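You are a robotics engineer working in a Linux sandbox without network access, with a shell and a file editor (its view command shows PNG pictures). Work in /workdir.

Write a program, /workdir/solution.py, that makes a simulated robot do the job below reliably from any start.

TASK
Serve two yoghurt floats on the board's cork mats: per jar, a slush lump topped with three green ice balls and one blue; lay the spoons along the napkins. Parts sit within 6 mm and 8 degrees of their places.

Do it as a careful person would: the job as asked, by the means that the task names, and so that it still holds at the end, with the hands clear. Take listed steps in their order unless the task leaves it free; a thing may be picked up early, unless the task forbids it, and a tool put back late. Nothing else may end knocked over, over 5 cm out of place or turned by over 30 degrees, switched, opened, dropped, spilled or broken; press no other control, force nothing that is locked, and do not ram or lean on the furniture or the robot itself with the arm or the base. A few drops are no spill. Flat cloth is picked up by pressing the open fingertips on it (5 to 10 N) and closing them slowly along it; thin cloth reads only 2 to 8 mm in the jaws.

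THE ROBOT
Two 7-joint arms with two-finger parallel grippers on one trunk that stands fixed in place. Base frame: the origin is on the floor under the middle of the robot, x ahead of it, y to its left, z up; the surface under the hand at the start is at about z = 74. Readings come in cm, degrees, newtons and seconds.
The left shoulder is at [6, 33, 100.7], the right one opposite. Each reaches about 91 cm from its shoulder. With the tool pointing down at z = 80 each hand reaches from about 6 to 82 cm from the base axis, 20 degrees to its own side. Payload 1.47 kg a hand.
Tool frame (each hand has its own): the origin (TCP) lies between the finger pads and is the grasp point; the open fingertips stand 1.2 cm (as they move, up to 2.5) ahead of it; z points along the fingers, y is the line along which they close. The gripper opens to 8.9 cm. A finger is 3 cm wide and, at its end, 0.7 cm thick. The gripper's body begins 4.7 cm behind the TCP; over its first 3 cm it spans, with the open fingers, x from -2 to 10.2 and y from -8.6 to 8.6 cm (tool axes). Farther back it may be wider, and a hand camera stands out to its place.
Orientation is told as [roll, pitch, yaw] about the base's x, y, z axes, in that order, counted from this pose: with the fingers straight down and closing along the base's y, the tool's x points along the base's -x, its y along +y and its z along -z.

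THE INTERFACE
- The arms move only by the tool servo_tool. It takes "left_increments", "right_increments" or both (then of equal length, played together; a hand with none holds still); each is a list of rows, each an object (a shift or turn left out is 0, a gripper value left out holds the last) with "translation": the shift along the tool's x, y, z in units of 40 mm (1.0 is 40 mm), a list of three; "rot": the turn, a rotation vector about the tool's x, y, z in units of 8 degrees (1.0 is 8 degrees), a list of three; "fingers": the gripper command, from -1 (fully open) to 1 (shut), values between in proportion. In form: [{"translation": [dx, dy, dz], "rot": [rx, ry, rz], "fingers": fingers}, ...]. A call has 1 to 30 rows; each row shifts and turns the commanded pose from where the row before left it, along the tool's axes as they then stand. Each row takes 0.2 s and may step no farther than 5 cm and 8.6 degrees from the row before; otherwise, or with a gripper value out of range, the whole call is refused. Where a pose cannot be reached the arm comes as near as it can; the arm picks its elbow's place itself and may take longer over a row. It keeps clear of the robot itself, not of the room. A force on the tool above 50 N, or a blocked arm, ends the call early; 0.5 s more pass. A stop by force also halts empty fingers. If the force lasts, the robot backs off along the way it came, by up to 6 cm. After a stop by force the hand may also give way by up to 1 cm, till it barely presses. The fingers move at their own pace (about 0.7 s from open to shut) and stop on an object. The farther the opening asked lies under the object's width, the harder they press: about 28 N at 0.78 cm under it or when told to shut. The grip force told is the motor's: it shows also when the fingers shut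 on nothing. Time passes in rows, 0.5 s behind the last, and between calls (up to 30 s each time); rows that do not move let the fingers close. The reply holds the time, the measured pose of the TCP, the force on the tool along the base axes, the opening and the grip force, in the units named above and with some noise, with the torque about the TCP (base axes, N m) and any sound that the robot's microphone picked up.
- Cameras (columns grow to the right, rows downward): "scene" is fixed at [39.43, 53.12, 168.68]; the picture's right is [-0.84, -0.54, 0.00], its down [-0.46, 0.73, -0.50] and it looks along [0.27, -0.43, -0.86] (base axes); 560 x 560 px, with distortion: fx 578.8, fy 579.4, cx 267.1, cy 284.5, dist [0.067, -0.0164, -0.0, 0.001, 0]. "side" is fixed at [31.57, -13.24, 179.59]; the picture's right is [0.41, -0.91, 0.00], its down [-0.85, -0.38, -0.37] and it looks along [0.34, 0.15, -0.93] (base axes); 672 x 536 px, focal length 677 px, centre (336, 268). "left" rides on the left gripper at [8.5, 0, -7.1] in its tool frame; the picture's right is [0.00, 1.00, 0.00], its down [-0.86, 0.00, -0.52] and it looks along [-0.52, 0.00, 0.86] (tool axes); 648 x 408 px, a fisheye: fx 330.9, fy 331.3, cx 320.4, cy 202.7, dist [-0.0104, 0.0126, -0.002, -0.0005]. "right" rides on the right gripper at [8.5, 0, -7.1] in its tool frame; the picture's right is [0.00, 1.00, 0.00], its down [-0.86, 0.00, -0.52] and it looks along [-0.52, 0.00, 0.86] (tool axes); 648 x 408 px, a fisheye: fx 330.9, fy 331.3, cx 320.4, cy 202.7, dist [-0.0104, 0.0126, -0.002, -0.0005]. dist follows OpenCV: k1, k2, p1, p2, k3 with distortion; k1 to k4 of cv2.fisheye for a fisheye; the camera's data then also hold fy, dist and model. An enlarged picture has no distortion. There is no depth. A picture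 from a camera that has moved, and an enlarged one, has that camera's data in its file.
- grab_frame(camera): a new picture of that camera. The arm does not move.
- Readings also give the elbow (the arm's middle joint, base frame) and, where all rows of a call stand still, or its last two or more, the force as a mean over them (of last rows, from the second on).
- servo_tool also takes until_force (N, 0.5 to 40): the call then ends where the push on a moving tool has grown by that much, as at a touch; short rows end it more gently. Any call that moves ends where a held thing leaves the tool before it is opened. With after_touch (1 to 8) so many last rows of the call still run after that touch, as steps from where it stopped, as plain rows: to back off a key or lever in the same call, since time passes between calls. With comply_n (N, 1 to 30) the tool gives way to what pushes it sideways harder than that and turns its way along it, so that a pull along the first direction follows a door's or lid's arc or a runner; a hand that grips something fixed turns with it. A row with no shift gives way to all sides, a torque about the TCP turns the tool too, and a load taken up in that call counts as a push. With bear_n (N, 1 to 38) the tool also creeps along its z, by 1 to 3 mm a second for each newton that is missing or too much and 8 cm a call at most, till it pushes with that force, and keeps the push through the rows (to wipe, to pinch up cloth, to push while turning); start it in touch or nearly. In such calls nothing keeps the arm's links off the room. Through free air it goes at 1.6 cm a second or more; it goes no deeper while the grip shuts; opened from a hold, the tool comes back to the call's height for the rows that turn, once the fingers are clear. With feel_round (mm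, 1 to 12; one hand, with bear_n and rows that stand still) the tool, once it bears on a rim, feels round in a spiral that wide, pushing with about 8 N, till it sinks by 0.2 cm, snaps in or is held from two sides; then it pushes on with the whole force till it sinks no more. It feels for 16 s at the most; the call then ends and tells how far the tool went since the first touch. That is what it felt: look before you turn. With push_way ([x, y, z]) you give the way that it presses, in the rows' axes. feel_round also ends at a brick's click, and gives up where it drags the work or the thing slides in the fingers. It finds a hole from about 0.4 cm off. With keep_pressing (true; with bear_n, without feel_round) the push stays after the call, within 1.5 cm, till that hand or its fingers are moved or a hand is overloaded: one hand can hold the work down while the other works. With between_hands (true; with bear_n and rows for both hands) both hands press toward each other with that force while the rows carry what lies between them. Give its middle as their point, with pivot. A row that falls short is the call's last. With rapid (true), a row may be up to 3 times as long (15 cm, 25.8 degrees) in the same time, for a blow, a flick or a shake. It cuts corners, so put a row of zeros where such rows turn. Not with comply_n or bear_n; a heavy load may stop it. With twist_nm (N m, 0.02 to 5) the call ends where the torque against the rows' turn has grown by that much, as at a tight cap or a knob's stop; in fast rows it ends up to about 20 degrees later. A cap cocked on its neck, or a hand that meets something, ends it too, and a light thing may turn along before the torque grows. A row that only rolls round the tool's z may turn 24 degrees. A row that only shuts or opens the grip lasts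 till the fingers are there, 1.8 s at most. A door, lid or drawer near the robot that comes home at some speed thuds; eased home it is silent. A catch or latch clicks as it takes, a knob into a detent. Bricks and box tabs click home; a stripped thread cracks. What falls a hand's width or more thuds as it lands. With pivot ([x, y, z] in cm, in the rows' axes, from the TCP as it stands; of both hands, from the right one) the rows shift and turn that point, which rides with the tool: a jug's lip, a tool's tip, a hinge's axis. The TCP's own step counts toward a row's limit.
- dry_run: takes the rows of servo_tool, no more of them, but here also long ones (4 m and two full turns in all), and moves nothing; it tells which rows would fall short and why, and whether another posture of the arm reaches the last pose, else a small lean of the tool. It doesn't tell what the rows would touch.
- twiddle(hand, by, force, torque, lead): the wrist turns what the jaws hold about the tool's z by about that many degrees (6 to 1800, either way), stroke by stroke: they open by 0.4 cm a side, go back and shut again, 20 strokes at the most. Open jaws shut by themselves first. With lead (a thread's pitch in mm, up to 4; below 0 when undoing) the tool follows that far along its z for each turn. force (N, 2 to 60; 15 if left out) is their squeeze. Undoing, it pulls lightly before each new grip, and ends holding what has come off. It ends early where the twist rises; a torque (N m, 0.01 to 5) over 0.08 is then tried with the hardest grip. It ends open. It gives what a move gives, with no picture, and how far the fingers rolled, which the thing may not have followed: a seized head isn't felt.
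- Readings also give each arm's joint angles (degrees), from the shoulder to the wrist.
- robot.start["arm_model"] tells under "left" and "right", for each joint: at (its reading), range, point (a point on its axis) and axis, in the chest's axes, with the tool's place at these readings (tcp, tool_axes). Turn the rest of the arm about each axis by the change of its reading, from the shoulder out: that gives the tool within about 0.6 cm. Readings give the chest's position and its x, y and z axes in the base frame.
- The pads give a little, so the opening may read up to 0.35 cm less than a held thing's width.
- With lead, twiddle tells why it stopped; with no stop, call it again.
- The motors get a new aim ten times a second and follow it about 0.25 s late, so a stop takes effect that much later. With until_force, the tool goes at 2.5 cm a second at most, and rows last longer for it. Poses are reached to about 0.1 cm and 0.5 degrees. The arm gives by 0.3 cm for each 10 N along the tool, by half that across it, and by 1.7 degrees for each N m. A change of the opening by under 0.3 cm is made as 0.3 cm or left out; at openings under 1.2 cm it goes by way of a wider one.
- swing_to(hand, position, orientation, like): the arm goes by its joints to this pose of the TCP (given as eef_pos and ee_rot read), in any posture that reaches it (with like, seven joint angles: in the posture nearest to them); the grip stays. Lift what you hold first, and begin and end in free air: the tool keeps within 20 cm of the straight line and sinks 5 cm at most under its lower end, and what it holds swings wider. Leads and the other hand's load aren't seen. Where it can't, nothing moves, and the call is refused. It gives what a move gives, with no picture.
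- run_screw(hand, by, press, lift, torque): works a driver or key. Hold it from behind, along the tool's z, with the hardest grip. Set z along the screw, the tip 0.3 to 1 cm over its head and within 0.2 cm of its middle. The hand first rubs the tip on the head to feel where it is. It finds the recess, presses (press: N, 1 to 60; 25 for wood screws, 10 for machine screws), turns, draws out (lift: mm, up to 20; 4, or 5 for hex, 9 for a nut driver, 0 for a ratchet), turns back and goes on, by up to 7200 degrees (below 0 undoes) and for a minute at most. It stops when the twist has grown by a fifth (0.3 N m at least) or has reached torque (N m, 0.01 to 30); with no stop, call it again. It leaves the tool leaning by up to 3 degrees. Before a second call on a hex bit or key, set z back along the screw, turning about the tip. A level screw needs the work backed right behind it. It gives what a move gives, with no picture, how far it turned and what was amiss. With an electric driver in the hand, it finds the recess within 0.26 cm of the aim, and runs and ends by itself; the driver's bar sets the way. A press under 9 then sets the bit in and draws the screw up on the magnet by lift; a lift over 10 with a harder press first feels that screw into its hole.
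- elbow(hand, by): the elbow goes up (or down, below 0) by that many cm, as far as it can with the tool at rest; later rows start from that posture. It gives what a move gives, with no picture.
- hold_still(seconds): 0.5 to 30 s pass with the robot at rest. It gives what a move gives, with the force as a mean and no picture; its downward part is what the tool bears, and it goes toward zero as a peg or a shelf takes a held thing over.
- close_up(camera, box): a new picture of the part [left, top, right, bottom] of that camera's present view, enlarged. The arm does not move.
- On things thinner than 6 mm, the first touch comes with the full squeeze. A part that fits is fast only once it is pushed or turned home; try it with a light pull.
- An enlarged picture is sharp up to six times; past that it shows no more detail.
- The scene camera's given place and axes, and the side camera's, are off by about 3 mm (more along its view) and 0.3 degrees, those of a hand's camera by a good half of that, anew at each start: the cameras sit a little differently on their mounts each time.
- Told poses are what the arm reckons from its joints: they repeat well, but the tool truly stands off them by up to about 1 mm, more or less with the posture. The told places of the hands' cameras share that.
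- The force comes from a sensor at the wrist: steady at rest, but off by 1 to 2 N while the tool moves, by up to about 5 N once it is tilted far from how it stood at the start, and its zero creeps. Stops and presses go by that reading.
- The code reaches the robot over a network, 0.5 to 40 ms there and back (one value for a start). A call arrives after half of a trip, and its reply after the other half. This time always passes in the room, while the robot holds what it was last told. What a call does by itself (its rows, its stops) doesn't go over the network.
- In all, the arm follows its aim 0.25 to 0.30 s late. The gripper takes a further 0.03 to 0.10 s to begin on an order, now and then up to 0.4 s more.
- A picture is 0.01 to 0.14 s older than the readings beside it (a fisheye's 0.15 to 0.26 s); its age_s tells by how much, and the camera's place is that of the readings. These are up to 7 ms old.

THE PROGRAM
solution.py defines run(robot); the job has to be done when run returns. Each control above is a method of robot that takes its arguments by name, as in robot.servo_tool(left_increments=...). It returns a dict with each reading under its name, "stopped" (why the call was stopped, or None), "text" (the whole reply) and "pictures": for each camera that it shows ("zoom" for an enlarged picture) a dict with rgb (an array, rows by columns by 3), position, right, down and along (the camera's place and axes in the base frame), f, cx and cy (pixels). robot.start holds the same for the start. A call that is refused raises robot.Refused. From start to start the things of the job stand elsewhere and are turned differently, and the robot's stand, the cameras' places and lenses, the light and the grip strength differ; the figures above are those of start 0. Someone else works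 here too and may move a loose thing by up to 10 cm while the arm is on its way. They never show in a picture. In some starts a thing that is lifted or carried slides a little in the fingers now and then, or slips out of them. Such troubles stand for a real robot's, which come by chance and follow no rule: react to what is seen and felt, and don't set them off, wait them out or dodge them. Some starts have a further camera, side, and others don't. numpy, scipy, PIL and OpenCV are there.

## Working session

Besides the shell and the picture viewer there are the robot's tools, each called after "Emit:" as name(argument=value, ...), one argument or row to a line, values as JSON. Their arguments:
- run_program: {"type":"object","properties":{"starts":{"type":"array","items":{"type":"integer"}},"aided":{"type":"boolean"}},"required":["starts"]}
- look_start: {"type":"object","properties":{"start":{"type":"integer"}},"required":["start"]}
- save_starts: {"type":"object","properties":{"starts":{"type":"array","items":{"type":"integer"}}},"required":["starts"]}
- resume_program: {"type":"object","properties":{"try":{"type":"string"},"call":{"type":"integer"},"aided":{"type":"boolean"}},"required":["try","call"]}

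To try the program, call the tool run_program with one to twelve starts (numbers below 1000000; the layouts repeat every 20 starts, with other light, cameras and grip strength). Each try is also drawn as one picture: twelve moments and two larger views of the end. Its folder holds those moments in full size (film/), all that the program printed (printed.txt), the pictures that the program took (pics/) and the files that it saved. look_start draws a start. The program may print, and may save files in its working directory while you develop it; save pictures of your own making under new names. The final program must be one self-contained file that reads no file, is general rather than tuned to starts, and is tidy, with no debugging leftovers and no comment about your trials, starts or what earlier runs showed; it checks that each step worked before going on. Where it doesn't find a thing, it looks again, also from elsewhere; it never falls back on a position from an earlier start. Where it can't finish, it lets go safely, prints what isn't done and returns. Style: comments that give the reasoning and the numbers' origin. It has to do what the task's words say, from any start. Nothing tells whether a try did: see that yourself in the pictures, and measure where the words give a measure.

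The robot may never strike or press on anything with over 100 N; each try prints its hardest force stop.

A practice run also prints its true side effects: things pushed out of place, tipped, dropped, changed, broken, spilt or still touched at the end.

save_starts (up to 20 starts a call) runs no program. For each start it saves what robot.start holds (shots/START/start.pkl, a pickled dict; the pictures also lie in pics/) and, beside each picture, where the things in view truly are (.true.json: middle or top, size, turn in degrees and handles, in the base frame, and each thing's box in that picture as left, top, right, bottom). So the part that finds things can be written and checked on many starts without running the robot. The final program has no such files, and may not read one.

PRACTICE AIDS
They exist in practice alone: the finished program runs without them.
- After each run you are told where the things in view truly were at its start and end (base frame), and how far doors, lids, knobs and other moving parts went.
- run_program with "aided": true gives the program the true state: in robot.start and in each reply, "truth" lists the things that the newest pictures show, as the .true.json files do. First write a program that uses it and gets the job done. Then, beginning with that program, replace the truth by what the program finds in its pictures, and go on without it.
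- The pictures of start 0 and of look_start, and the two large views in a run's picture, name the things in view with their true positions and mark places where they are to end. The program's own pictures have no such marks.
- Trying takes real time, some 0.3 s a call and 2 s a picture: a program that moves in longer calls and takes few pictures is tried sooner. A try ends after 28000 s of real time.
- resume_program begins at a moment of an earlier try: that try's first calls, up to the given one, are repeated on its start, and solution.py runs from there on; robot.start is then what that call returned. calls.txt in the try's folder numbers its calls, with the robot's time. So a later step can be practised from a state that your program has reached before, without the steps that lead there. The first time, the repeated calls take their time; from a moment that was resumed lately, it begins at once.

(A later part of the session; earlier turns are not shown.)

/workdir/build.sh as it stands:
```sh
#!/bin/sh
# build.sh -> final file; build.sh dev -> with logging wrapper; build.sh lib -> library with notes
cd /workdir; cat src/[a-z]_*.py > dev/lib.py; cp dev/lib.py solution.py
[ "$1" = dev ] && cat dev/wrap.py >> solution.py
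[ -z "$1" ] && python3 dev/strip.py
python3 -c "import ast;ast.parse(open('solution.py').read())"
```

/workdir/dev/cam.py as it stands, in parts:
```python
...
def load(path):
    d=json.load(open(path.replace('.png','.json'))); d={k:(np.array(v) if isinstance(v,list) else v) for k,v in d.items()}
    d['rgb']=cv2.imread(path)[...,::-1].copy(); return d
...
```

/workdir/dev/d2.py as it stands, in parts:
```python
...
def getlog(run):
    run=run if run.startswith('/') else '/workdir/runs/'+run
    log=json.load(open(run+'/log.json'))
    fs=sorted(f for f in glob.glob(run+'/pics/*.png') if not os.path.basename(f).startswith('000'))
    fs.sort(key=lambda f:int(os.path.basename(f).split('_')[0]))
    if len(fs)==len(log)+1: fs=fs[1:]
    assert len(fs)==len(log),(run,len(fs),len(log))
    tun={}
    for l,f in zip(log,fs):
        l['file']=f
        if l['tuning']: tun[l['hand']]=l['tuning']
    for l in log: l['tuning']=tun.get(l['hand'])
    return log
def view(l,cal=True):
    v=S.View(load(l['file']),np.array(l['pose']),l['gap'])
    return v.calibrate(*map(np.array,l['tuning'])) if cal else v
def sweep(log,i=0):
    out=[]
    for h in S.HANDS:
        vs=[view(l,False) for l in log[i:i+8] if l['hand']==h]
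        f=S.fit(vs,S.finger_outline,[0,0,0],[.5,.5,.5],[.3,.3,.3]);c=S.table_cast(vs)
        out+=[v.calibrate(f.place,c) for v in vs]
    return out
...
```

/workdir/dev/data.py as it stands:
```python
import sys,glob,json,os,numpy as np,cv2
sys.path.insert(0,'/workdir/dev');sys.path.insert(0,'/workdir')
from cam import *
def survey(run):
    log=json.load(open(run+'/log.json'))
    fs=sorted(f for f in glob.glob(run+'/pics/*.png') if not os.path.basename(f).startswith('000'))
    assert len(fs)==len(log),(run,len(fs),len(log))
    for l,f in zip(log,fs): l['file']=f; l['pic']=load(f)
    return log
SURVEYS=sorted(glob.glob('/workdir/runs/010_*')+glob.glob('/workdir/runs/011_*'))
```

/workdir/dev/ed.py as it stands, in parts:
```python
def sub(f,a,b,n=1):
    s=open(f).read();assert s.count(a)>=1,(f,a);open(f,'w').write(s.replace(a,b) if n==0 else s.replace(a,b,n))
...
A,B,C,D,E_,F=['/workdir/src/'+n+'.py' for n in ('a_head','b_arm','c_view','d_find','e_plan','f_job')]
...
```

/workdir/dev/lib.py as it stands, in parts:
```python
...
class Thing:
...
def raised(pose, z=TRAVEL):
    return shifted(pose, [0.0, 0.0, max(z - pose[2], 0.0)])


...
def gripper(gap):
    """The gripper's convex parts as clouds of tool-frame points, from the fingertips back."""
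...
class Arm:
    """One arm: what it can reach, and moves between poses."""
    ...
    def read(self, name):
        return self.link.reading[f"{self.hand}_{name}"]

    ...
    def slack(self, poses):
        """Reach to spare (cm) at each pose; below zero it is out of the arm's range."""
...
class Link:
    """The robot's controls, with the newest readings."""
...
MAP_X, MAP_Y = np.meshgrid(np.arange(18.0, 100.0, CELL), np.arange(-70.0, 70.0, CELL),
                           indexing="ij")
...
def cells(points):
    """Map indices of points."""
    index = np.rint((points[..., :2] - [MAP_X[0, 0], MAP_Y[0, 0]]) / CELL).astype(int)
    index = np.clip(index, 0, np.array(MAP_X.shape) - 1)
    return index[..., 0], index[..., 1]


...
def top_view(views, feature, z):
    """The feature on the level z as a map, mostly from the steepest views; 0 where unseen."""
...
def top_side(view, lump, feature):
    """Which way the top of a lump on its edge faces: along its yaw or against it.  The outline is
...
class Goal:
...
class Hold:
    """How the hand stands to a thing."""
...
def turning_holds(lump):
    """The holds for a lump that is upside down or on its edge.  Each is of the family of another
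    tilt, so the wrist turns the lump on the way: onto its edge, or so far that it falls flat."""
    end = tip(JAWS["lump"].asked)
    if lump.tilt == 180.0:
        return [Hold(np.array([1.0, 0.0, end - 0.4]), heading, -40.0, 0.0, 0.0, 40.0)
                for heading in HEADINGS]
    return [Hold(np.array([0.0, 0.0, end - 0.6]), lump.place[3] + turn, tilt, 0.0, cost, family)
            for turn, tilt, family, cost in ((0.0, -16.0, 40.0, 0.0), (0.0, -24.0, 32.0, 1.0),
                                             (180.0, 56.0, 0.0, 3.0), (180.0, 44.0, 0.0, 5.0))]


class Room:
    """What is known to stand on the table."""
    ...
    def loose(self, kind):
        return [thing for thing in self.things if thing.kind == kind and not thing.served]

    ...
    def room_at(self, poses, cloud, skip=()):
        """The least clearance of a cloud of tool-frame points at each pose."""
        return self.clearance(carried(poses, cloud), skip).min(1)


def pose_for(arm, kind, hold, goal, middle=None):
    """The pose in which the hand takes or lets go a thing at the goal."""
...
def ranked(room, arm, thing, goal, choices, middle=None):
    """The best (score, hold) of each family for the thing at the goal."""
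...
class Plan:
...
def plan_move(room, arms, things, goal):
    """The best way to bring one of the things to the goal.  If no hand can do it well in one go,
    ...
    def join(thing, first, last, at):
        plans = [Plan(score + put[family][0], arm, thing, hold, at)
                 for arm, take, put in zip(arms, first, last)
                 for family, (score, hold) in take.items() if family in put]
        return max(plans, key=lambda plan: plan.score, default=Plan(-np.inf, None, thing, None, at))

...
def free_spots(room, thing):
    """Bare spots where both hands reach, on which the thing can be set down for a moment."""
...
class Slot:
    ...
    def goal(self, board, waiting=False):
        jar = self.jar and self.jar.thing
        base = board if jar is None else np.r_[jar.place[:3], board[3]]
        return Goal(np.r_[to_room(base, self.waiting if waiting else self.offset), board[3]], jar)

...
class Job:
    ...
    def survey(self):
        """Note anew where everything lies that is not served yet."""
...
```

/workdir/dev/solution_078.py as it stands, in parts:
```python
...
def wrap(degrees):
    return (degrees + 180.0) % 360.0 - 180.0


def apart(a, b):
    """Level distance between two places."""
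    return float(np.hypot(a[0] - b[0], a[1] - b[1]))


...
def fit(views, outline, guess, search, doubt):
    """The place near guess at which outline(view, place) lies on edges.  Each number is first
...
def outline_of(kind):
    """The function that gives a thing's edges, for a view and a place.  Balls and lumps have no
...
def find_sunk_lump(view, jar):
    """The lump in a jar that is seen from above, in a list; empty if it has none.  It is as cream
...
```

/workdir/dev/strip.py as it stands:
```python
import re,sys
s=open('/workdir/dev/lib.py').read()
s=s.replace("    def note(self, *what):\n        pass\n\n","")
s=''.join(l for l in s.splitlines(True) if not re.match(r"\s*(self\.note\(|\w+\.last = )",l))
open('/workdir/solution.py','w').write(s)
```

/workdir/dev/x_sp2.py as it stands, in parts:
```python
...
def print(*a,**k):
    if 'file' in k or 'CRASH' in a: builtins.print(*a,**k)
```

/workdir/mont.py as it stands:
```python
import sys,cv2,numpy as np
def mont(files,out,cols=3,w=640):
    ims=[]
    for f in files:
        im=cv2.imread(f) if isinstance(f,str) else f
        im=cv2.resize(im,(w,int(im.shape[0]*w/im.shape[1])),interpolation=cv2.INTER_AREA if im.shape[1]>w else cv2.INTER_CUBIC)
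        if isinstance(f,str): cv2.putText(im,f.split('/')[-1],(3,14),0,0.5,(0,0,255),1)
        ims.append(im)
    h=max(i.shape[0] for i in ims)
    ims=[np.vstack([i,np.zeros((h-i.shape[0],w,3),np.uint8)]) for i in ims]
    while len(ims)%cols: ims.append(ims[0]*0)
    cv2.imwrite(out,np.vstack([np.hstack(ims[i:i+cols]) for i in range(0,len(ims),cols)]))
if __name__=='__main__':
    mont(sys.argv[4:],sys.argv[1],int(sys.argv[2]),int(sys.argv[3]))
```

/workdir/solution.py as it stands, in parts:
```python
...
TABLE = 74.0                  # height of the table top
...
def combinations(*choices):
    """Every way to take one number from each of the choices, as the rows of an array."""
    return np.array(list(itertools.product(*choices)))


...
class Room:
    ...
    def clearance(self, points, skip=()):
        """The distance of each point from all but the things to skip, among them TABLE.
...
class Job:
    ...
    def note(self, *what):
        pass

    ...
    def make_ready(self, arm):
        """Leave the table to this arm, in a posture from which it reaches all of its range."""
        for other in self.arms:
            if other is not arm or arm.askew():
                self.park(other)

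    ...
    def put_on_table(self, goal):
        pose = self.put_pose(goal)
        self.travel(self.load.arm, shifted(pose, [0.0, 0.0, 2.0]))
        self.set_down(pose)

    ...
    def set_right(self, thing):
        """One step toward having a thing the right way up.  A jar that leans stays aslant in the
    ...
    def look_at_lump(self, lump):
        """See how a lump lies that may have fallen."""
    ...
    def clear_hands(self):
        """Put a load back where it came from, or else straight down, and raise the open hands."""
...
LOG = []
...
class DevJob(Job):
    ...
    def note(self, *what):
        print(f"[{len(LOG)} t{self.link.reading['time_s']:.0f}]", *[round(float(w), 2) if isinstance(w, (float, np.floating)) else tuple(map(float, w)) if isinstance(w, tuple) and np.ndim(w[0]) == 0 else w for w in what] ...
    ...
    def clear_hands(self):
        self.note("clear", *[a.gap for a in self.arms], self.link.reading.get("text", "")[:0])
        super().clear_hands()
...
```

```bash
cd /workdir/dev; echo "087_start4019 51.6 -0.6 35.8 -3.3" | python3 lumpsheet.py; cat > t_turn.py <<'EOF'
from d2 import *
import pickle
class Rob:
    def __init__(s): s.start=pickle.load(open('/workdir/shots/0/start.pkl','rb'))
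link=S.Link(Rob()); arms=[S.Arm(link,h) for h in S.HANDS]
room=S.Room(); room.area=np.ones(S.MAP_X.shape,bool)
for xy in ((43.7,9.7),(71.4,35.4),(60,0)):
  for yaw in (0,45,90,135,180,225,270,315):
    lump=S.Thing('lump',np.r_[xy,74+2.48,yaw],tilt=90.0); room.things=[lump]
    out=[]
    for arm in arms:
        hs=S.turning_holds(lump)
        poses=np.array([S.pose_for(arm,'lump',h,S.Goal(lump.place)) for h in hs])
        cloud=np.vstack(S.gripper(6.6)+S.gripper(4.9)[0:8:4])
        out.append(' '.join(f'{a:5.1f}/{b:5.1f}/{c:4.1f}' for a,b,c in zip(arm.slack(poses),arm.slack([S.raised(p) for p in poses]),room.room_at(poses,cloud,[lump]))))
    print(xy,yaw,' | '.join(out))
EOF
python3 t_turn.py
```

```text
(43.7, 9.7) 0  20.7/ 18.3/ 7.6  17.3/ 15.2/ 6.7  -1.7/ -1.7/ 4.4  -1.5/ -1.5/ 5.0 |   9.5/  7.6/ 7.6   6.7/  5.1/ 6.7  -3.9/ -4.0/ 4.4  -0.1/ -0.9/ 5.0
(43.7, 9.7) 45  16.4/ 16.4/ 7.6  17.2/ 17.2/ 6.7   4.7/  4.7/ 4.4   5.3/  5.3/ 5.0 |   7.1/  5.2/ 7.6   3.3/  1.5/ 6.7 -10.5/-11.1/ 4.4  -5.7/ -6.8/ 5.0
(43.7, 9.7) 90   7.4/  7.4/ 7.6   8.3/  8.3/ 6.7   9.4/  8.2/ 4.4   8.9/  9.1/ 5.0 |   8.8/  7.0/ 7.6   5.8/  4.1/ 6.7  -5.6/ -5.9/ 4.4  -1.6/ -2.5/ 5.0
(43.7, 9.7) 135  -2.8/ -2.8/ 7.6  -2.5/ -2.5/ 6.7   1.1/ -3.2/ 4.4   1.2/ -0.9/ 5.0 |  13.8/ 12.1/ 7.6  13.0/ 11.6/ 6.7   7.2/  7.2/ 4.4   7.8/  7.8/ 5.0
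(43.7, 9.7) 180   1.5/  1.5/ 7.6   2.2/  2.2/ 6.7   2.2/ -0.4/ 4.4   2.8/  1.9/ 5.0 |   4.9/  4.9/ 7.6   5.5/  5.5/ 6.7  16.1/ 16.1/ 4.4  16.9/ 16.9/ 5.0
(43.7, 9.7) 225  11.2/ 11.2/ 7.6  12.2/ 12.2/ 6.7   9.0/  9.0/ 4.4   9.9/  9.9/ 5.0 |  -5.2/ -5.2/ 7.6  -5.1/ -5.1/ 6.7  12.6/  9.0/ 4.4  12.8/ 11.2/ 5.0
(43.7, 9.7) 270  19.1/ 19.8/ 7.6  20.4/ 18.5/ 6.7   2.0/  2.0/ 4.4   2.4/  2.4/ 5.0 |   3.4/  3.4/ 7.6   3.9/  3.9/ 6.7  15.7/ 14.2/ 4.4  16.6/ 16.1/ 5.0
(43.7, 9.7) 315  19.9/ 17.5/ 7.6  16.1/ 14.0/ 6.7  -4.2/ -4.2/ 4.4  -4.1/ -4.1/ 5.0 |  12.8/ 12.8/ 7.6  13.4/ 12.9/ 6.7   8.4/  8.4/ 4.4   9.1/  9.1/ 5.0
(71.4, 35.4) 0  -1.4/ -3.0/ 7.6  -5.2/ -6.7/ 6.7 -19.0/-19.5/ 4.4 -14.2/-15.2/ 5.0 | -28.3/-29.4/ 7.6 -31.0/-32.0/ 6.7 -41.2/-41.3/ 4.4 -37.7/-38.2/ 5.0
(71.4, 35.4) 45   0.5/ -1.1/ 7.6  -2.4/ -3.9/ 6.7 -13.5/-13.7/ 4.4  -9.6/-10.4/ 5.0 | -30.6/-31.7/ 7.6 -34.4/-35.5/ 6.7 -48.2/-48.6/ 4.4 -43.4/-44.1/ 5.0
(71.4, 35.4) 90   5.6/  4.1/ 7.6   5.0/  3.7/ 6.7   1.1/  1.4/ 4.4   2.8/  2.4/ 5.0 | -28.5/-29.6/ 7.6 -31.4/-32.4/ 6.7 -41.9/-42.0/ 4.4 -38.2/-38.8/ 5.0
(71.4, 35.4) 135   4.4/  4.4/ 7.6   5.0/  5.0/ 6.7  16.9/ 17.1/ 4.4  16.1/ 16.4/ 5.0 | -23.4/-24.4/ 7.6 -23.8/-24.6/ 6.7 -26.5/-26.2/ 4.4 -25.3/-25.5/ 5.0
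(71.4, 35.4) 180  -5.5/ -5.5/ 7.6  -5.5/ -5.5/ 6.7  20.3/ 17.4/ 4.4  20.9/ 19.7/ 5.0 | -18.2/-19.0/ 7.6 -16.1/-16.7/ 6.7 -11.1/-10.2/ 4.4 -12.3/-12.1/ 5.0
(71.4, 35.4) 225   3.5/  3.5/ 7.6   4.0/  4.0/ 6.7  18.0/ 18.1/ 4.4  17.0/ 17.4/ 5.0 | -16.0/-16.7/ 7.6 -12.9/-13.4/ 6.7  -6.2/ -4.5/ 4.4  -7.5/ -6.8/ 5.0
(71.4, 35.4) 270   6.1/  4.7/ 7.6   5.8/  4.5/ 6.7   2.7/  3.1/ 4.4   4.1/  3.8/ 5.0 | -18.0/-18.8/ 7.6 -15.8/-16.4/ 6.7 -10.4/ -9.5/ 4.4 -11.8/-11.5/ 5.0
(71.4, 35.4) 315   0.9/ -0.7/ 7.6  -1.9/ -3.3/ 6.7 -12.5/-12.6/ 4.4  -8.7/ -9.4/ 5.0 | -23.1/-24.0/ 7.6 -23.3/-24.1/ 6.7 -25.5/-25.2/ 4.4 -24.5/-24.7/ 5.0
(60, 0) 0   1.8/  0.1/ 7.6  -1.5/ -3.1/ 6.7 -13.9/-14.2/ 4.4  -9.5/-10.4/ 5.0 |   1.8/  0.1/ 7.6  -1.5/ -3.1/ 6.7 -13.9/-14.2/ 4.4  -9.5/-10.4/ 5.0
(60, 0) 45   6.3/  4.7/ 7.6   5.0/  3.6/ 6.7  -1.1/ -0.9/ 4.4   1.3/  0.7/ 5.0 |   1.0/ -0.7/ 7.6  -2.8/ -4.3/ 6.7 -16.3/-16.8/ 4.4 -11.6/-12.6/ 5.0
(60, 0) 90   6.9/  6.9/ 7.6   7.5/  7.5/ 6.7  14.3/ 14.3/ 4.4  15.0/ 15.0/ 5.0 |   4.2/  2.6/ 7.6   1.9/  0.5/ 6.7  -7.1/ -7.1/ 4.4  -3.8/ -4.5/ 5.0
(60, 0) 135  -2.9/ -2.9/ 7.6  -2.7/ -2.7/ 6.7  18.3/ 15.7/ 4.4  19.2/ 18.0/ 5.0 |   9.7/  8.2/ 7.6  10.0/  8.8/ 6.7   9.1/  9.6/ 4.4   9.9/  9.6/ 5.0
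(60, 0) 180   1.1/  1.1/ 7.6   1.5/  1.5/ 6.7  19.7/ 17.9/ 4.4  20.9/ 20.2/ 5.0 |   1.0/  1.0/ 7.6   1.5/  1.5/ 6.7  19.7/ 17.9/ 4.4  20.9/ 20.2/ 5.0
(60, 0) 225   9.7/  8.2/ 7.6  10.0/  8.8/ 6.7   9.1/  9.6/ 4.4   9.9/  9.6/ 5.0 |  -2.9/ -2.9/ 7.6  -2.7/ -2.7/ 6.7  18.3/ 15.7/ 4.4  19.2/ 18.0/ 5.0
(60, 0) 270   4.2/  2.6/ 7.6   1.9/  0.5/ 6.7  -7.1/ -7.1/ 4.4  -3.8/ -4.5/ 5.0 |   6.9/  6.9/ 7.6   7.5/  7.5/ 6.7  14.3/ 14.3/ 4.4  15.0/ 15.0/ 5.0
(60, 0) 315   1.0/ -0.7/ 7.6  -2.8/ -4.3/ 6.7 -16.3/-16.8/ 4.4 -11.6/-12.6/ 5.0 |   6.3/  4.7/ 7.6   5.0/  3.6/ 6.7  -1.1/ -0.9/ 4.4   1.3/  0.7/ 5.0
```

View /tmp/a.png

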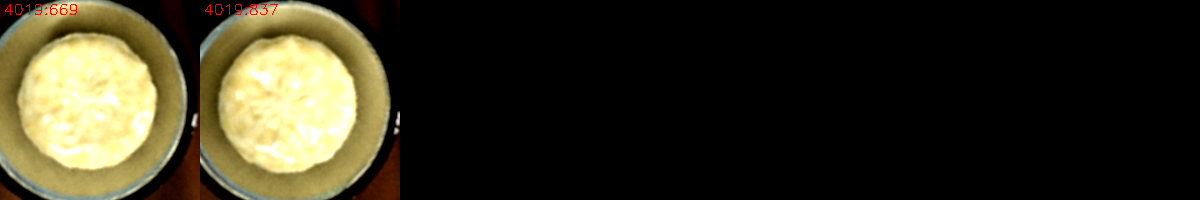

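```bash
cd /workdir; for r in 086_start4100 086_start4107; do echo $r; cut -c1-220 runs/$r/notes.txt | grep -v "release\|down True" | tail -32; done
```

```text
086_start4100
[0 t0] clear 8.87 8.87 
   swing left [ 32.  48. 100.   0.   0.   0.] [12.2, -43.0, -32.6, 141.6, -22.1, 77.6, -7.9]
   swing right [ 32. -48. 100.  -0.   0.   0.] [13.1, -43.8, -33.2, 142.0, -23.0, 77.7, -6.8]
[8 t41] survey [72.72  3.35 75.72 95.41] [2, 2, 6, 2, 2]
[9 t60] lump [58.33 32.96 75.75  0.01] 0.0 13.0
[11 t77] took [58.33 32.96 75.75  0.01] [1.   0.   1.96] 4.79 6.5
[11 t94] SABOTAGED {'centre': [45.4, 20.0, 76.4], 'yaw': -145.0, 'tilt': 84}
[11 t94] clear 6.65 8.87 
   swing left [ 32.  48. 100.   0.   0.   0.] [-152.1, 51.2, 138.0, 140.3, -31.6, 83.8, 2.4]
[19 t132] survey [72.74  3.36 75.72 95.4 ] [2, 2, 6, 2, 2]
[20 t149] lump [ 45.47  19.93  76.54 120.38] 90.0 [15.8  5.3]
[20 t149]    TRUE {'centre': [45.4, 20.0, 76.4], 'yaw': -145.0, 'tilt': 84}
[22 t165] took [ 45.47  19.93  76.54 120.38] [-0.04  0.    1.72] 4.79 5.0
[23 t183] lump [42.13  2.55 75.3  -0.01] 0.0 14.4
[23 t183]    TRUE {'centre': [42.2, 2.5, 75.3], 'yaw': -99.0, 'tilt': 0}
[24 t188] lump [42.13  2.51 75.3  -0.01] 0.0 12.0
[26 t211] took [42.13  2.51 75.3  -0.01] [1.03 0.   2.04] 4.79 7.3
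[26 t226] SABOTAGED {'centre': [43.7, 9.7, 76.5], 'yaw': -45.0, 'tilt': 90}
   swing right [ 32. -48. 100.   0.   0.   0.] [1.8, -39.1, -24.9, 141.9, -16.2, 75.2, -13.8]
[27 t239] lump [ 43.71   9.71  76.47 224.76] 90.0 [ 4. 19.]
Traceback (most recent call last):
  File "solution.py", line 2292, in run
    DevJob(robot).run()
    ~~~~~~~~~~~~~~~~~^^
  File "solution.py", line 2318, in run
    plan = next(p for p in plans if p)
StopIteration
086_start4107
[0 t0] clear 8.89 8.89 
   swing right [ 32. -48. 100.  -0.   0.   0.] [8.9, -41.9, -30.4, 142.0, -20.2, 76.5, -9.6]
[8 t38] survey [ 58.06  10.01  75.72 269.97] [2, 2, 6, 2, 2]
[9 t56] lump [52.05 43.96 75.75  0.02] 0.0 14.5
[11 t74] took [52.05 43.96 75.75  0.02] [1.01 0.   1.93] 4.76 7.5
[11 t91] SABOTAGED {'centre': [39.6, 32.4, 76.5], 'yaw': -165.0, 'tilt': 90}
[11 t91] clear 6.59 8.89 
[19 t124] survey [ 58.06  10.01  75.72 269.94] [2, 2, 6, 2, 2]
[20 t141] lump [ 39.65  32.45  76.48 104.84] 90.0 [13.7  4.1]
[20 t141]    TRUE {'centre': [39.6, 32.4, 76.5], 'yaw': -165.0, 'tilt': 90}
[22 t156] took [ 39.65  32.45  76.48 104.84] [-0.04  0.    1.71] 4.76 7.3
[23 t182] lump [38.01  0.23 75.3  -0.  ] 0.0 14.5
[23 t182]    TRUE {'centre': [38.0, 0.2, 75.3], 'yaw': -176.0, 'tilt': 0}
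[24 t193] lump [37.98  0.14 75.3  -0.  ] 0.0 12.6
[26 t216] took [37.98  0.14 75.3  -0.  ] [1.01 0.   1.92] 4.76 7.4
[26 t234] SABOTAGED {'centre': [71.2, 35.5, 76.4], 'yaw': -91.0, 'tilt': 96}
[27 t245] lump [ 71.36  35.39  76.54 177.77] 90.0 [ 4.9 13.7]
Traceback (most recent call last):
  File "solution.py", line 2292, in run
    DevJob(robot).run()
    ~~~~~~~~~~~~~~~~~^^
  File "solution.py", line 2318, in run
    plan = next(p for p in plans if p)
StopIteration
```

```bash
cd /workdir/dev; cat > t_turn2.py <<'EOF'
from d2 import *
import pickle
class Rob:
    def __init__(s): s.start=pickle.load(open('/workdir/shots/0/start.pkl','rb'))
def roomof(run,i):
    log=getlog(run)
    job=S.Job(Rob()); job.sweep=lambda: sweep(log,i); job.survey(); return job
for run,place in (('086_start4100',[43.71,9.71,76.47,404.76]),('086_start4107',[71.36,35.39,76.54,357.77])):
    job=roomof(run,11); room=job.room
    print([(t.kind,t.place.round(1)) for t in room.things if t.kind in('lump','jar')], room.board, room.card)
    lump=min(room.loose('lump'),key=lambda t:t.place[0]); lump.place=np.array(place); lump.tilt=90.0
    for arm in job.arms:
        hs=S.turning_holds(lump)
        poses=np.array([S.pose_for(arm,'lump',h,S.Goal(lump.place)) for h in hs])
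        cloud=np.vstack(S.gripper(6.6)+S.gripper(4.9)[0:8:4])
        print(arm.hand,arm.slack(poses),room.room_at(poses,cloud,[lump]),{k:round(v[0],1) for k,v in S.ranked(room,arm,lump,S.Goal(lump.place),hs).items()})
    for spot in list(S.free_spots(room,lump))[:4]:
        p=S.plan_move(room,job.arms,[lump],spot)
        print(spot.place,p and (p.score,p.arm.hand,p.hold.tilt,p.hold.family,p.goal.place))
EOF
python3 t_turn2.py
```

```text
Traceback (most recent call last):
  File "/workdir/dev/t_turn2.py", line 9, in <module>
    job=roomof(run,11); room=job.room
  File "/workdir/dev/t_turn2.py", line 6, in roomof
    log=getlog(run)
  File "/workdir/dev/d2.py", line 12, in getlog
    assert len(fs)==len(log),(run,len(fs),len(log))
           ^^^^^^^^^^^^^^^^^
AssertionError: ('/workdir/runs/086_start4100', 31, 27)
```

```bash
cd /workdir/dev; python3 - <<'EOF'
s=open('d2.py').read()
s=s.replace("if not os.path.basename(f).startswith('000'))","if not os.path.basename(f).startswith('000') and 'scene' not in f)")
open('d2.py','w').write(s)
EOF
python3 t_turn2.py
```

```text
[('jar', array([70.4, 43. , 78.6,  0. ])), ('jar', array([55.8, 18.6, 78.6,  0. ])), ('lump', array([56.7, 40.7, 75.8,  0. ])), ('lump', array([ 45.3,  20. ,  75.3, 119.4]))] [72.73  3.35 75.72 95.4 ] [86.16 14.27 74.   -6.38]
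left [16.45 17.22  4.64  5.27] [-1.61 -2.84 -1.58 -0.54] {}
right [  7.07   3.27 -10.54  -5.72] [-1.61 -2.84 -1.58 -0.54] {}
[47.    0.   76.48  0.  ] None
[44.    3.   76.48  0.  ] None
[47.    3.   76.48  0.  ] None
[41.    3.   76.48  0.  ] None
[('jar', array([72.3, 11.2, 78.6,  0. ])), ('jar', array([75.2, 45.6, 78.6,  0. ])), ('lump', array([53.5, 36.1, 75.8,  0. ])), ('lump', array([ 39.7,  32.5,  75.3, 105.5]))] [ 58.05  10.01  75.72 269.95] [82.5  10.44 74.    3.41]
left [ -1.33  -5.13 -18.94 -14.13] [ 0.6  -0.3  -1.42 -0.64] {}
right [-28.06 -30.69 -40.56 -37.09] [ 0.6  -0.3  -1.42 -0.64] {}
[41.    0.   76.48  0.  ] None
[44.    3.   76.48  0.  ] None
[38.    0.   76.48  0.  ] None
[41.    3.   76.48  0.  ] None
```

```bash
cd /workdir/dev; cat >> t_turn2.py <<'EOF'
job=roomof('086_start4100',11); room=job.room
print(room.rest,[(t.kind,t.place.round(1)) for t in room.things])
vs=sweep(getlog('086_start4100'),11)
im=np.clip(S.top_view(vs,'light',74)*150,0,255).astype(np.uint8); im=cv2.cvtColor(im,cv2.COLOR_GRAY2BGR)
im[room.clutter<0,2]=255
i,j=S.cells(np.array([43.7,9.7,0])); cv2.circle(im,(int(j),int(i)),10,(0,255,0),1)
cv2.imwrite('/tmp/a.png',cv2.resize(im[::-1,::-1],None,fx=2,fy=2))
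EOF
python3 t_turn2.py | tail -1
```

```text
[ 74.25 -20.86  74.8  262.75] [('jar', array([70.4, 43. , 78.6,  0. ])), ('jar', array([55.8, 18.6, 78.6,  0. ])), ('lump', array([56.7, 40.7, 75.8,  0. ])), ('lump', array([ 45.3,  20. ,  75.3, 119.4])), ('green', array([ 59.8, -10.3,  75.2,  -0. ])), ('green', array([ 52.6, -37.7,  75.2,   0. ])), ('green', array([59.5,  7.3, 75.2, -0. ])), ('green', array([54.3,  2.8, 75.2, -0. ])), ('green', array([57.3, -3.6, 75.2,  0. ])), ('green', array([ 66.7, -39.6,  75.2,  -0. ])), ('blue', array([40.5, -5.1, 75.2, -0.1])), ('blue', array([52.3, -6.4, 75.2, -0.1])), ('spoon', array([ 77. , -18.7,  76.1, 262.9])), ('spoon', array([ 76.4, -23.9,  76.1, 262.9]))]
```

View /tmp/a.png

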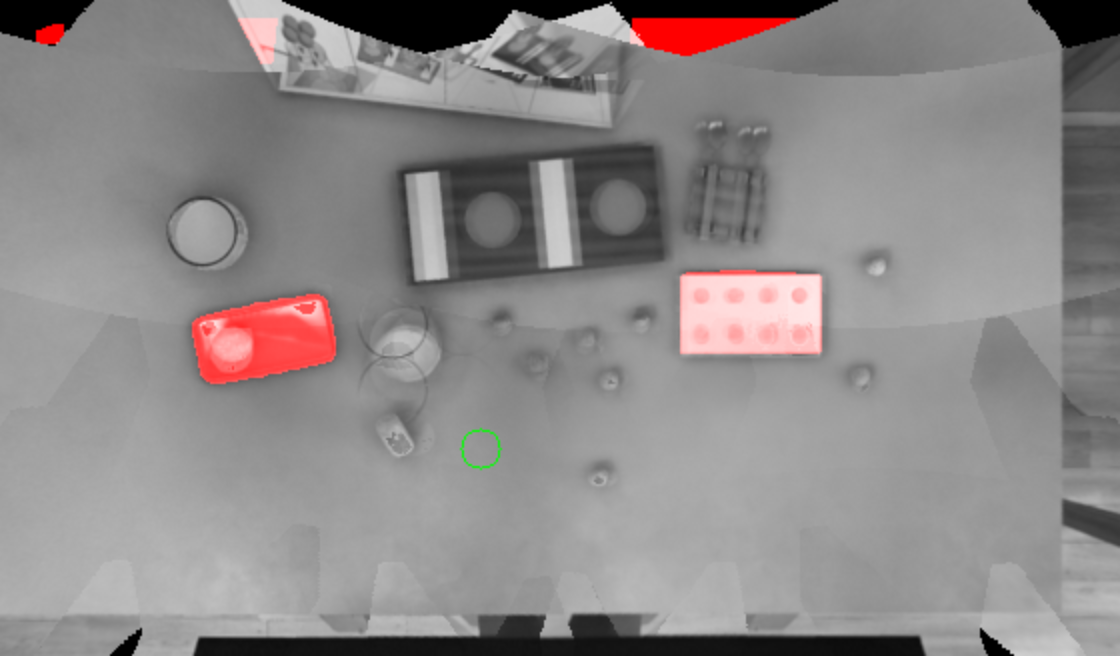

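```bash
cd /workdir; cat dev/ed.py; python3 - <<'EOF'
import sys; sys.path.insert(0,'dev')
from ed import *
sub(E_,'''    return [Hold(np.array([0.0, 0.0, end - 0.6]), lump.place[3] + turn, tilt, 0.0, cost, family)
            for turn, tilt, family, cost in ((0.0, -16.0, 40.0, 0.0), (0.0, -24.0, 32.0, 1.0),
                                             (180.0, 56.0, 0.0, 3.0), (180.0, 44.0, 0.0, 5.0))]
''','''    # From its edge it tips over at about 25 degrees; the farther it is turned, the less it falls.
    ways = ((0.0, -16.0, 40.0, 0.0), (0.0, -24.0, 32.0, 1.0), (0.0, 0.0, 40.0, 4.0),
            (180.0, 56.0, 0.0, 3.0), (180.0, 40.0, 0.0, 5.0))
    return [Hold(np.array([0.0, 0.0, end - 0.6]), lump.place[3] + turn, tilt, 0.0, cost, family)
            for turn, tilt, family, cost in ways]
''')
EOF
./build.sh lib; cd dev; python3 t_turn2.py | head -16; sed -n 1,30p t_edge.py; diff <(sed -n '/^def top_side/,/^def slide_of/p' ../src_078/d_find.py) <(sed -n '/^def top_side/,/^def slide_of/p' ../src/d_find.py); grep -n "def " ../src_078/d_find.py
```

```text
def sub(f,a,b,n=1):
    s=open(f).read();assert s.count(a)>=1,(f,a);open(f,'w').write(s.replace(a,b) if n==0 else s.replace(a,b,n))
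def span(f,a,b,new):
    s=open(f).read();i=s.index(a);j=s.index(b,i);open(f,'w').write(s[:i]+new+s[j:])
A,B,C,D,E_,F=['/workdir/src/'+n+'.py' for n in ('a_head','b_arm','c_view','d_find','e_plan','f_job')]
W='/workdir/dev/wrap.py'
[('jar', array([70.4, 43. , 78.6,  0. ])), ('jar', array([55.8, 18.6, 78.6,  0. ])), ('lump', array([56.7, 40.7, 75.8,  0. ])), ('lump', array([ 45.3,  20. ,  75.3, 119.4]))] [72.73  3.35 75.72 95.4 ] [86.16 14.27 74.   -6.38]
left [16.45 17.22 14.7   4.64  5.52] [-1.61 -2.84  3.23 -1.58 -0.14] {40.0: np.float64(-4.3)}
right [  7.07   3.27  14.67 -10.54  -5.41] [-1.61 -2.84  3.23 -1.58 -0.14] {40.0: np.float64(-4.0)}
[47.    0.   76.48  0.  ] (np.float64(-9.557934419127198), 'right', 0.0, 40.0, array([47.  ,  0.  , 76.48,  0.  ]))
[44.    3.   76.48  0.  ] (np.float64(-9.556307836018181), 'right', 0.0, 40.0, array([44.  ,  3.  , 76.48,  0.  ]))
[47.    3.   76.48  0.  ] (np.float64(-9.55682692206141), 'right', 0.0, 40.0, array([47.  ,  3.  , 76.48,  0.  ]))
[41.    3.   76.48  0.  ] (np.float64(-9.556229793324706), 'right', 0.0, 40.0, array([41.  ,  3.  , 76.48,  0.  ]))
[('jar', array([72.3, 11.2, 78.6,  0. ])), ('jar', array([75.2, 45.6, 78.6,  0. ])), ('lump', array([53.5, 36.1, 75.8,  0. ])), ('lump', array([ 39.7,  32.5,  75.3, 105.5]))] [ 58.05  10.01  75.72 269.95] [82.5  10.44 74.    3.41]
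left [ -1.33  -5.13   6.26 -18.94 -12.41] [ 0.6  -0.3   1.37 -1.42 -0.76] {40.0: np.float64(-4.0)}
right [-28.06 -30.69 -22.93 -40.56 -35.86] [ 0.6  -0.3   1.37 -1.42 -0.76] {}
[41.    0.   76.48  0.  ] (np.float64(-9.581982560093826), 'left', 0.0, 40.0, array([41.  ,  0.  , 76.48,  0.  ]))
[44.    3.   76.48  0.  ] (np.float64(-9.58390183137226), 'left', 0.0, 40.0, array([44.  ,  3.  , 76.48,  0.  ]))
[38.    0.   76.48  0.  ] (np.float64(-9.590954871619756), 'left', 0.0, 40.0, array([38.  ,  0.  , 76.48,  0.  ]))
[41.    3.   76.48  0.  ] (np.float64(-9.587030829020094), 'left', 0.0, 40.0, array([41.  ,  3.  , 76.48,  0.  ]))
[ 74.25 -20.86  74.8  262.75] [('jar', array([70.4, 43. , 78.6,  0. ])), ('jar', array([55.8, 18.6, 78.6,  0. ])), ('lump', array([56.7, 40.7, 75.8,  0. ])), ('lump', array([ 45.3,  20. ,  75.3, 119.4])), ('green', array([ 59.8, -10.3,  75.2,  -0. ])), ('green', array([ 52.6, -37.7,  75.2,   0. ])), ('green', array([59.5,  7.3, 75.2, -0. ])), ('green', array([54.3,  2.8, 75.2, -0. ])), ('green', array([57.3, -3.6, 75.2,  0. ])), ('green', array([ 66.7, -39.6,  75.2,  -0. ])), ('blue', array([40.5, -5.1, 75.2, -0.1])), ('blue', array([52.3, -6.4, 75.2, -0.1])), ('spoon', array([ 77. , -18.7,  76.1, 262.9])), ('spoon', array([ 76.4, -23.9,  76.1, 262.9]))]
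from d2 import *
import itertools
cases=[]
for run,idx in (('028_start169',(11,12,13,14,15)),('022_start169',(25,26)),('027_start169',(9,))):
    log=getlog(run)
    for i in idx:
        l=log[i];v=view(l)
        J=[t for t in truths(l,'jar') if t[1]<0][0]
        T=[t for t in l['truth'] if t['name']=='slush lump' and S.apart(t['centre'],J)<3][0]
        f=S.find_sunk_lump(v,J)[0]
        yaw=f[3] if abs(S.wrap(f[3]-245))<90 else f[3]+180
        cases.append((v,np.r_[f[:3],yaw]));print(run,i,T['tilt'],f)
ims=[]
for v,p in cases:
    # rectified on the lump's middle plane, top toward the picture's bottom
    u,w=np.meshgrid(np.linspace(-3.2,3.2,320),np.linspace(-2.2,2.2,220))
    P=p[:3]+u[...,None]*S.unit(p[3]+90)+w[...,None]*S.unit(p[3])+[0,0,0.5]
    ims.append(cv2.remap(np.asarray(v.picture['rgb'])[...,::-1].copy(),v.project(P),None,cv2.INTER_CUBIC))
cv2.imwrite('/workdir/m.png',np.vstack([np.hstack(ims[:4]),np.hstack(ims[4:])]))
for edges,half,rough in itertools.product(((0.5,1.0),(0.3,1.0),(0.3,1.3),(0.4,0.8),(0.2,0.7),(0.4,1.3)),(1.3,1.36),(0.07,0.03)):
    out=[]
    for v,p in cases:
        def ol(view,pl): return [S.Edge(S.silhouette(view,pl[:3],2.5,half,edges,S.unit(pl[3])),'light',0.1,rough)]
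        a,b=(S.fit([v],ol,p+[0,0,0,d],(.3,.3,0,0),(2,2,.05,10)).agree for d in (0,180))
        out.append(f'{a:.2f}{a-b:+.2f}')
    print(edges,half,rough,*out)
0a1,20
> def top_side(view, lump, feature):
>     """Which way the top of a lump on its edge faces: along its yaw or against it.  The outline is
>     ragged by about 0.005 along its flat underside, and by over 0.012 along its heaped top."""
>     def roughness(yaw):
>         values, seen = view.sample(feature, to_room(np.r_[lump[:3], yaw], grid))
>         rise = ndimage.gaussian_filter(values, (1.5, 3.0), order=(0, 1), mode="nearest")
>         edge = (rise * seen).argmin(1)
>         shown = seen[np.arange(len(vs)), np.minimum(edge + 4, len(us) - 1)] & (edge > 0)
>         if shown.sum() < 12:
>             return np.inf
>         v, u = vs[shown], us[edge[shown]]
>         return np.std(u - np.polyval(np.polyfit(v, u, 2), v))
> 
>     us, vs = np.arange(1.05, 1.85, 0.01), np.arange(-1.6, 1.61, 0.1)
>     grid = np.stack(np.broadcast_arrays(us, vs[:, None], 0.5), -1)
>     top_side.last = roughness(lump[3]), roughness(lump[3] + 180.0)
>     return max((lump[3], lump[3] + 180.0), key=roughness)
> 
> 
> def slide_of(view, kind, middle):
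7:def outline_of(kind):
10:    def ball(view, place):
14:    def lump(view, place):
18:    def jar(view, place):
22:    def spoon(view, place):
27:    def board(view, place):
32:    def rest(view, place):
35:    def card(view, place):
44:def nearest(views, place, count):
51:def looks_like(view, kind, place):
58:    def colour(feature):
73:def refit(views, kind, guess, search=0.6, expected=True):
88:def upside_down(view, spoon):
97:def bowl_edges(view, spoon):
107:def sight_put(view, kind, guess):
121:def ring(inner, outer):
125:def candidates(views, kind, area, floor):
127:    def blobs(feature, z, top, radius, least):
146:    def handle(u, v):
159:def find(views, kind, area, floor=TABLE, known=()):
177:def find_sunk_lump(view, jar):
181:    def fit_at(tilt, yaw):
182:        def outline(view, place):
212:def relief(view, lump):
215:    def detail(image):
226:def roughness(view, lump, turn):
241:def slide_of(view, kind, middle):
245:    def in_room(place):
248:    def outline(view, place):     # in the hand's shade its colour shows less than its brightness
259:def fit_board(views, guess, search):
264:def find_board(views, area, yaws):
267:    def pattern(u, v):
284:def find_rest(views, area, yaw):
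287:    def pattern(u, v):
302:def find_card(views, area):
304:    def pattern(u, v):
317:def hide_card(view, card):
326:def bare_table(views):
```

```bash
cd /workdir/dev; cat > t_side.py <<'EOF'
from d2 import *
import solution_078 as O, re, sys
from multiprocessing import Pool
def one(run):
    try: log=getlog(run)
    except Exception as e: return []
    notes=open(run+'/notes.txt').read()
    out=[]
    idx={int(m.group(1))-1 for m in re.finditer(r'^\[(\d+) t\d+\] (?:stock.*90\.0\)\]|topple)',notes,re.M)}
    idx|={i-1 for i in idx}
    for i in sorted(idx):
        l=log[i]
        if 'look_into' not in l['by']: continue
        v=view(l)
        J=min([np.array(s) for s in l['slots'][:2] if s],key=lambda j:S.apart(j,v.eye))
        J[:2]=S.fit([v],S.outline_of('jar'),J,(1,1,0,0),(2,2,.02,.04)).place[:2]
        a=S.find_sunk_lump(v,J); last=S.top_side.last if a and a[0].tilt==90 else None
        b=O.find_sunk_lump(view(l),J)
        if a and b and 90 in (a[0].tilt,b[0].tilt):
            out.append(f'{run[-13:]} {i} new {a[0].tilt:.0f} {a[0].place[3]%360:.0f} old {b[0].tilt:.0f} {b[0].place[3]%360:.0f} {"DIFF" if abs(S.wrap(a[0].place[3]-b[0].place[3]))>90 else ""} {last and np.round(1000*np.array(last),1)}')
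    return out
runs=[r for r in sorted(glob.glob('/workdir/runs/0[6-8]*')) if os.path.exists(r+'/notes.txt') and 'topple' in open(r+'/notes.txt').read()]
print(len(runs))
with Pool(4) as p:
    for o in p.imap(one,runs):
        for s in o: print(s,flush=True)
EOF
nproc; timeout 550 python3 t_side.py
```

```text
2
13
065_start2029 26 new 90 66 old 90 66  [11.   9.6]
065_start2029 27 new 90 247 old 90 247  [5.8 9.2]
065_start2029 28 new 90 246 old 90 246  [ 6.  10.8]
070_start2010 21 new 90 27 old 90 27  [23.4  2.9]
070_start2010 22 new 90 27 old 90 27  [23.4  2. ]
070_start2010 23 new 90 27 old 90 27  [25.2  3.1]
070_start2012 26 new 90 80 old 90 80  [ 3.9 20.9]
070_start2012 27 new 90 80 old 90 80  [ 3.1 25.1]
070_start2012 28 new 90 80 old 90 80  [ 3.3 21.9]
070_start2012 29 new 90 79 old 90 79  [29.5  6.7]
070_start2012 30 new 90 79 old 90 79  [24.3  5.3]
070_start2012 31 new 90 79 old 90 79  [25.7  5.4]
084_start4019 114 new 90 73 old 90 73  [28.4  4. ]
084_start4019 115 new 90 74 old 90 74  [ 3.1 29.7]
084_start4019 116 new 90 74 old 90 74  [ 5.1 26.7]
084_start4019 117 new 90 74 old 90 74  [16.1  3.7]
084_start4019 118 new 90 74 old 90 74  [26.   6.8]
084_start4019 119 new 90 73 old 90 73  [21.   4.5]
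```

```bash
cd /workdir; cat > dev/x_edge2.py <<'EOF'

_turning = turning_holds
FORCE = [None]
def turning_holds(lump):
    hs = _turning(lump)
    if lump.tilt == 90.0 and FORCE[0] is not None:
        hs[FORCE[0]].cost = -30.0
    return hs
class XJob(DevJob):
    def truth_of(self, place):
        tr = self.robot.grab_frame(camera="scene").get("truth") or []
        tr += LOG[-1]["truth"] or []
        ls = [t for t in tr if t["name"] == "slush lump"]
        t = min(ls, key=lambda t: apart(t["centre"], place))
        return {k: t[k] for k in t if k in ("centre", "tilt", "yaw", "up", "axes")}
    def take(self, plan):
        self.note("hold", plan.arm.hand, plan.hold.tilt, plan.hold.family)
        super().take(plan)
    def run(self):
        rng = np.random.default_rng(int(self.robot.start["left_eef_pos"][0] * 100))
        self.clear_hands(); self.survey()
        lump = self.room.loose("lump")[0]
        for round in range(5):
            try:
                FORCE[0] = None
                self.look_at_lump(lump)
                if lump.tilt == 0.0:
                    lump.tilt = 180.0
                    pts = combinations(np.arange(32.0, 76.0, 2.0), np.arange(-30.0, 40.0, 2.0), [TABLE])
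                    ok = pts[(self.room.clearance(pts, (TABLE, lump)) > 4.5) & self.room.area[cells(pts)]]
                    plans = (plan_move(self.room, self.arms, [lump], g) for g in [Goal(np.r_[p[:2], TABLE + 2.48, 0.0]) for p in rng.permutation(ok)[:20]])
                    plan = next((p for p in plans if p), None)
                    if plan is None: break
                    self.make_ready(plan.arm); self.take(plan); self.put_on_table(plan.goal); lump.tilt = 0.0
                    self.note("SABOTAGED", self.truth_of(lump.place))
                FORCE[0] = (2, 4, 2, 4, 0)[round]
                for k in range(5):
                    self.look_at_lump(lump); self.note("   TRUE", self.truth_of(lump.place))
                    if not lump.tilt: break
                    self.set_right(lump)
            except Trouble as t:
                where = lump.place.copy()
                self.clear_hands(); self.survey()
                lump = min(self.room.loose("lump"), key=lambda t: apart(t.place, where))
        self.clear_hands()
DevJob = XJob
EOF
./build.sh dev; cat dev/x_edge2.py >> solution.py
```

```text
(no output)
```

Emit:
run_program(
  starts=[4100,4107],
  aided=true,
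)

```text
start 4100: the program ran to its end; ended at 152 s after 85 calls; force stops 0; side effects: none; picture: runs/088_start4100/film.png
truly, at the start (base frame, cm): serving board middle [72.7, 3.4, 74.9], turned 95.0 degrees; glass jar middle [70.4, 43.0, 78.6], turned -114.0 degrees; slush lump middle [56.8, 40.8, 75.7], turned -79.0 degrees; float spoon middle [76.9, -18.6, 76.1], turned -97.0 degrees; green ice ball middle [54.2, 3.0, 75.2], turned 37.0 degrees; green ice ball middle [52.5, -37.7, 75.2], turned 174.0 degrees; green ice ball middle [57.3, -3.5, 75.2], turned 18.0 degrees; blue ice ball middle [52.1, -6.5, 75.2], turned -139.0 degrees; glass jar middle [55.7, 18.6, 78.6], turned -150.0 degrees; slush lump middle [58.3, 33.0, 75.7], turned -79.0 degrees; float spoon middle [76.2, -23.8, 76.1], turned -97.0 degrees; green ice ball middle [59.5, 7.4, 75.2], turned 148.0 degrees; green ice ball middle [59.8, -10.2, 75.2], turned 175.0 degrees; green ice ball middle [66.6, -39.6, 75.2], turned -160.0 degrees; blue ice ball middle [40.4, -5.1, 75.2], turned -157.0 degrees; slush dish middle [57.6, 36.9, 74.4], turned -79.0 degrees
truly, at the end (base frame, cm): serving board middle [72.7, 3.4, 74.9], turned 95.0 degrees; glass jar middle [70.4, 43.0, 78.6], turned -114.0 degrees; slush lump middle [56.8, 40.8, 75.7], turned -79.0 degrees; float spoon middle [76.9, -18.6, 76.1], turned -97.0 degrees; green ice ball middle [54.2, 3.0, 75.2], turned 37.0 degrees; green ice ball middle [52.5, -37.7, 75.2], turned 174.0 degrees; green ice ball middle [57.3, -3.5, 75.2], turned 18.0 degrees; blue ice ball middle [52.1, -6.5, 75.2], turned -139.0 degrees; glass jar middle [55.7, 18.6, 78.6], turned -150.0 degrees; slush lump middle [40.2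, 1.7, 75.3], turned 162.0 degrees; float spoon middle [76.2, -23.8, 76.1], turned -97.0 degrees; green ice ball middle [59.5, 7.4, 75.2], turned 148.0 degrees; green ice ball middle [59.8, -10.2, 75.2], turned 175.0 degrees; green ice ball middle [66.6, -39.6, 75.2], turned -160.0 degrees; blue ice ball middle [40.4, -5.1, 75.2], turned -157.0 degrees; slush dish middle [57.6, 36.9, 74.4], turned -79.0 degrees
CRASH 
        ^^^^^^^^^^^^^^^^^^^^^^^^^^^^^^^^^^^^^^^^^^^^^^^^^^^
           ~~~~~~~~~~~~^^
Refused: it found no way there; nothing moved

start 4107: the program ran to its end; ended at 575 s after 337 calls; force stops 0; side effects: none; picture: runs/088_start4107/film.png
truly, at the start (base frame, cm): serving board middle [58.0, 10.0, 74.9], turned -90.0 degrees; glass jar middle [75.1, 45.6, 78.6], turned 17.0 degrees; slush lump middle [52.0, 44.0, 75.7], turned -80.0 degrees; float spoon middle [73.7, -20.1, 76.1], turned -98.0 degrees; green ice ball middle [47.2, -3.9, 75.2], turned -84.0 degrees; green ice ball middle [47.2, 19.7, 75.2], turned 46.0 degrees; green ice ball middle [42.7, -33.6, 75.2], turned -124.0 degrees; blue ice ball middle [44.6, -11.0, 75.2], turned -85.0 degrees; glass jar middle [72.2, 11.3, 78.6], turned -56.0 degrees; slush lump middle [53.4, 36.1, 75.7], turned -80.0 degrees; float spoon middle [73.0, -25.2, 76.1], turned -98.0 degrees; green ice ball middle [76.0, 2.3, 75.2], turned -157.0 degrees; green ice ball middle [44.6, -28.4, 75.2], turned 172.0 degrees; green ice ball middle [63.9, -34.3, 75.2], turned -8.0 degrees; blue ice ball middle [70.5, -1.0, 75.2], turned 173.0 degrees; ice ball mould middle [55.5, -19.0, 74.4], turned -90.0 degrees
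truly, at the end (base frame, cm): serving board middle [58.0, 10.0, 74.9], turned -90.0 degrees; glass jar middle [75.1, 45.6, 78.6], turned 17.0 degrees; slush lump middle [37.6, 2.0, 75.3], turned -89.0 degrees; float spoon middle [73.7, -20.1, 76.1], turned -98.0 degrees; green ice ball middle [47.2, -3.9, 75.2], turned -84.0 degrees; green ice ball middle [47.2, 19.7, 75.2], turned 46.0 degrees; green ice ball middle [42.7, -33.6, 75.2], turned -124.0 degrees; blue ice ball middle [44.6, -11.0, 75.2], turned -85.0 degrees; glass jar middle [72.2, 11.3, 78.6], turned -56.0 degrees; slush lump middle [31.2, -4.3, 75.3], turned 150.0 degrees; float spoon middle [73.0, -25.2, 76.1], turned -98.0 degrees; green ice ball middle [76.0, 2.3, 75.2], turned -157.0 degrees; green ice ball middle [44.6, -28.4, 75.2], turned 172.0 degrees; green ice ball middle [63.9, -34.3, 75.2], turned -8.0 degrees; blue ice ball middle [70.5, -1.0, 75.2], turned 173.0 degrees; slush dish middle [52.7, 40.0, 74.4], turned -80.0 degrees
```

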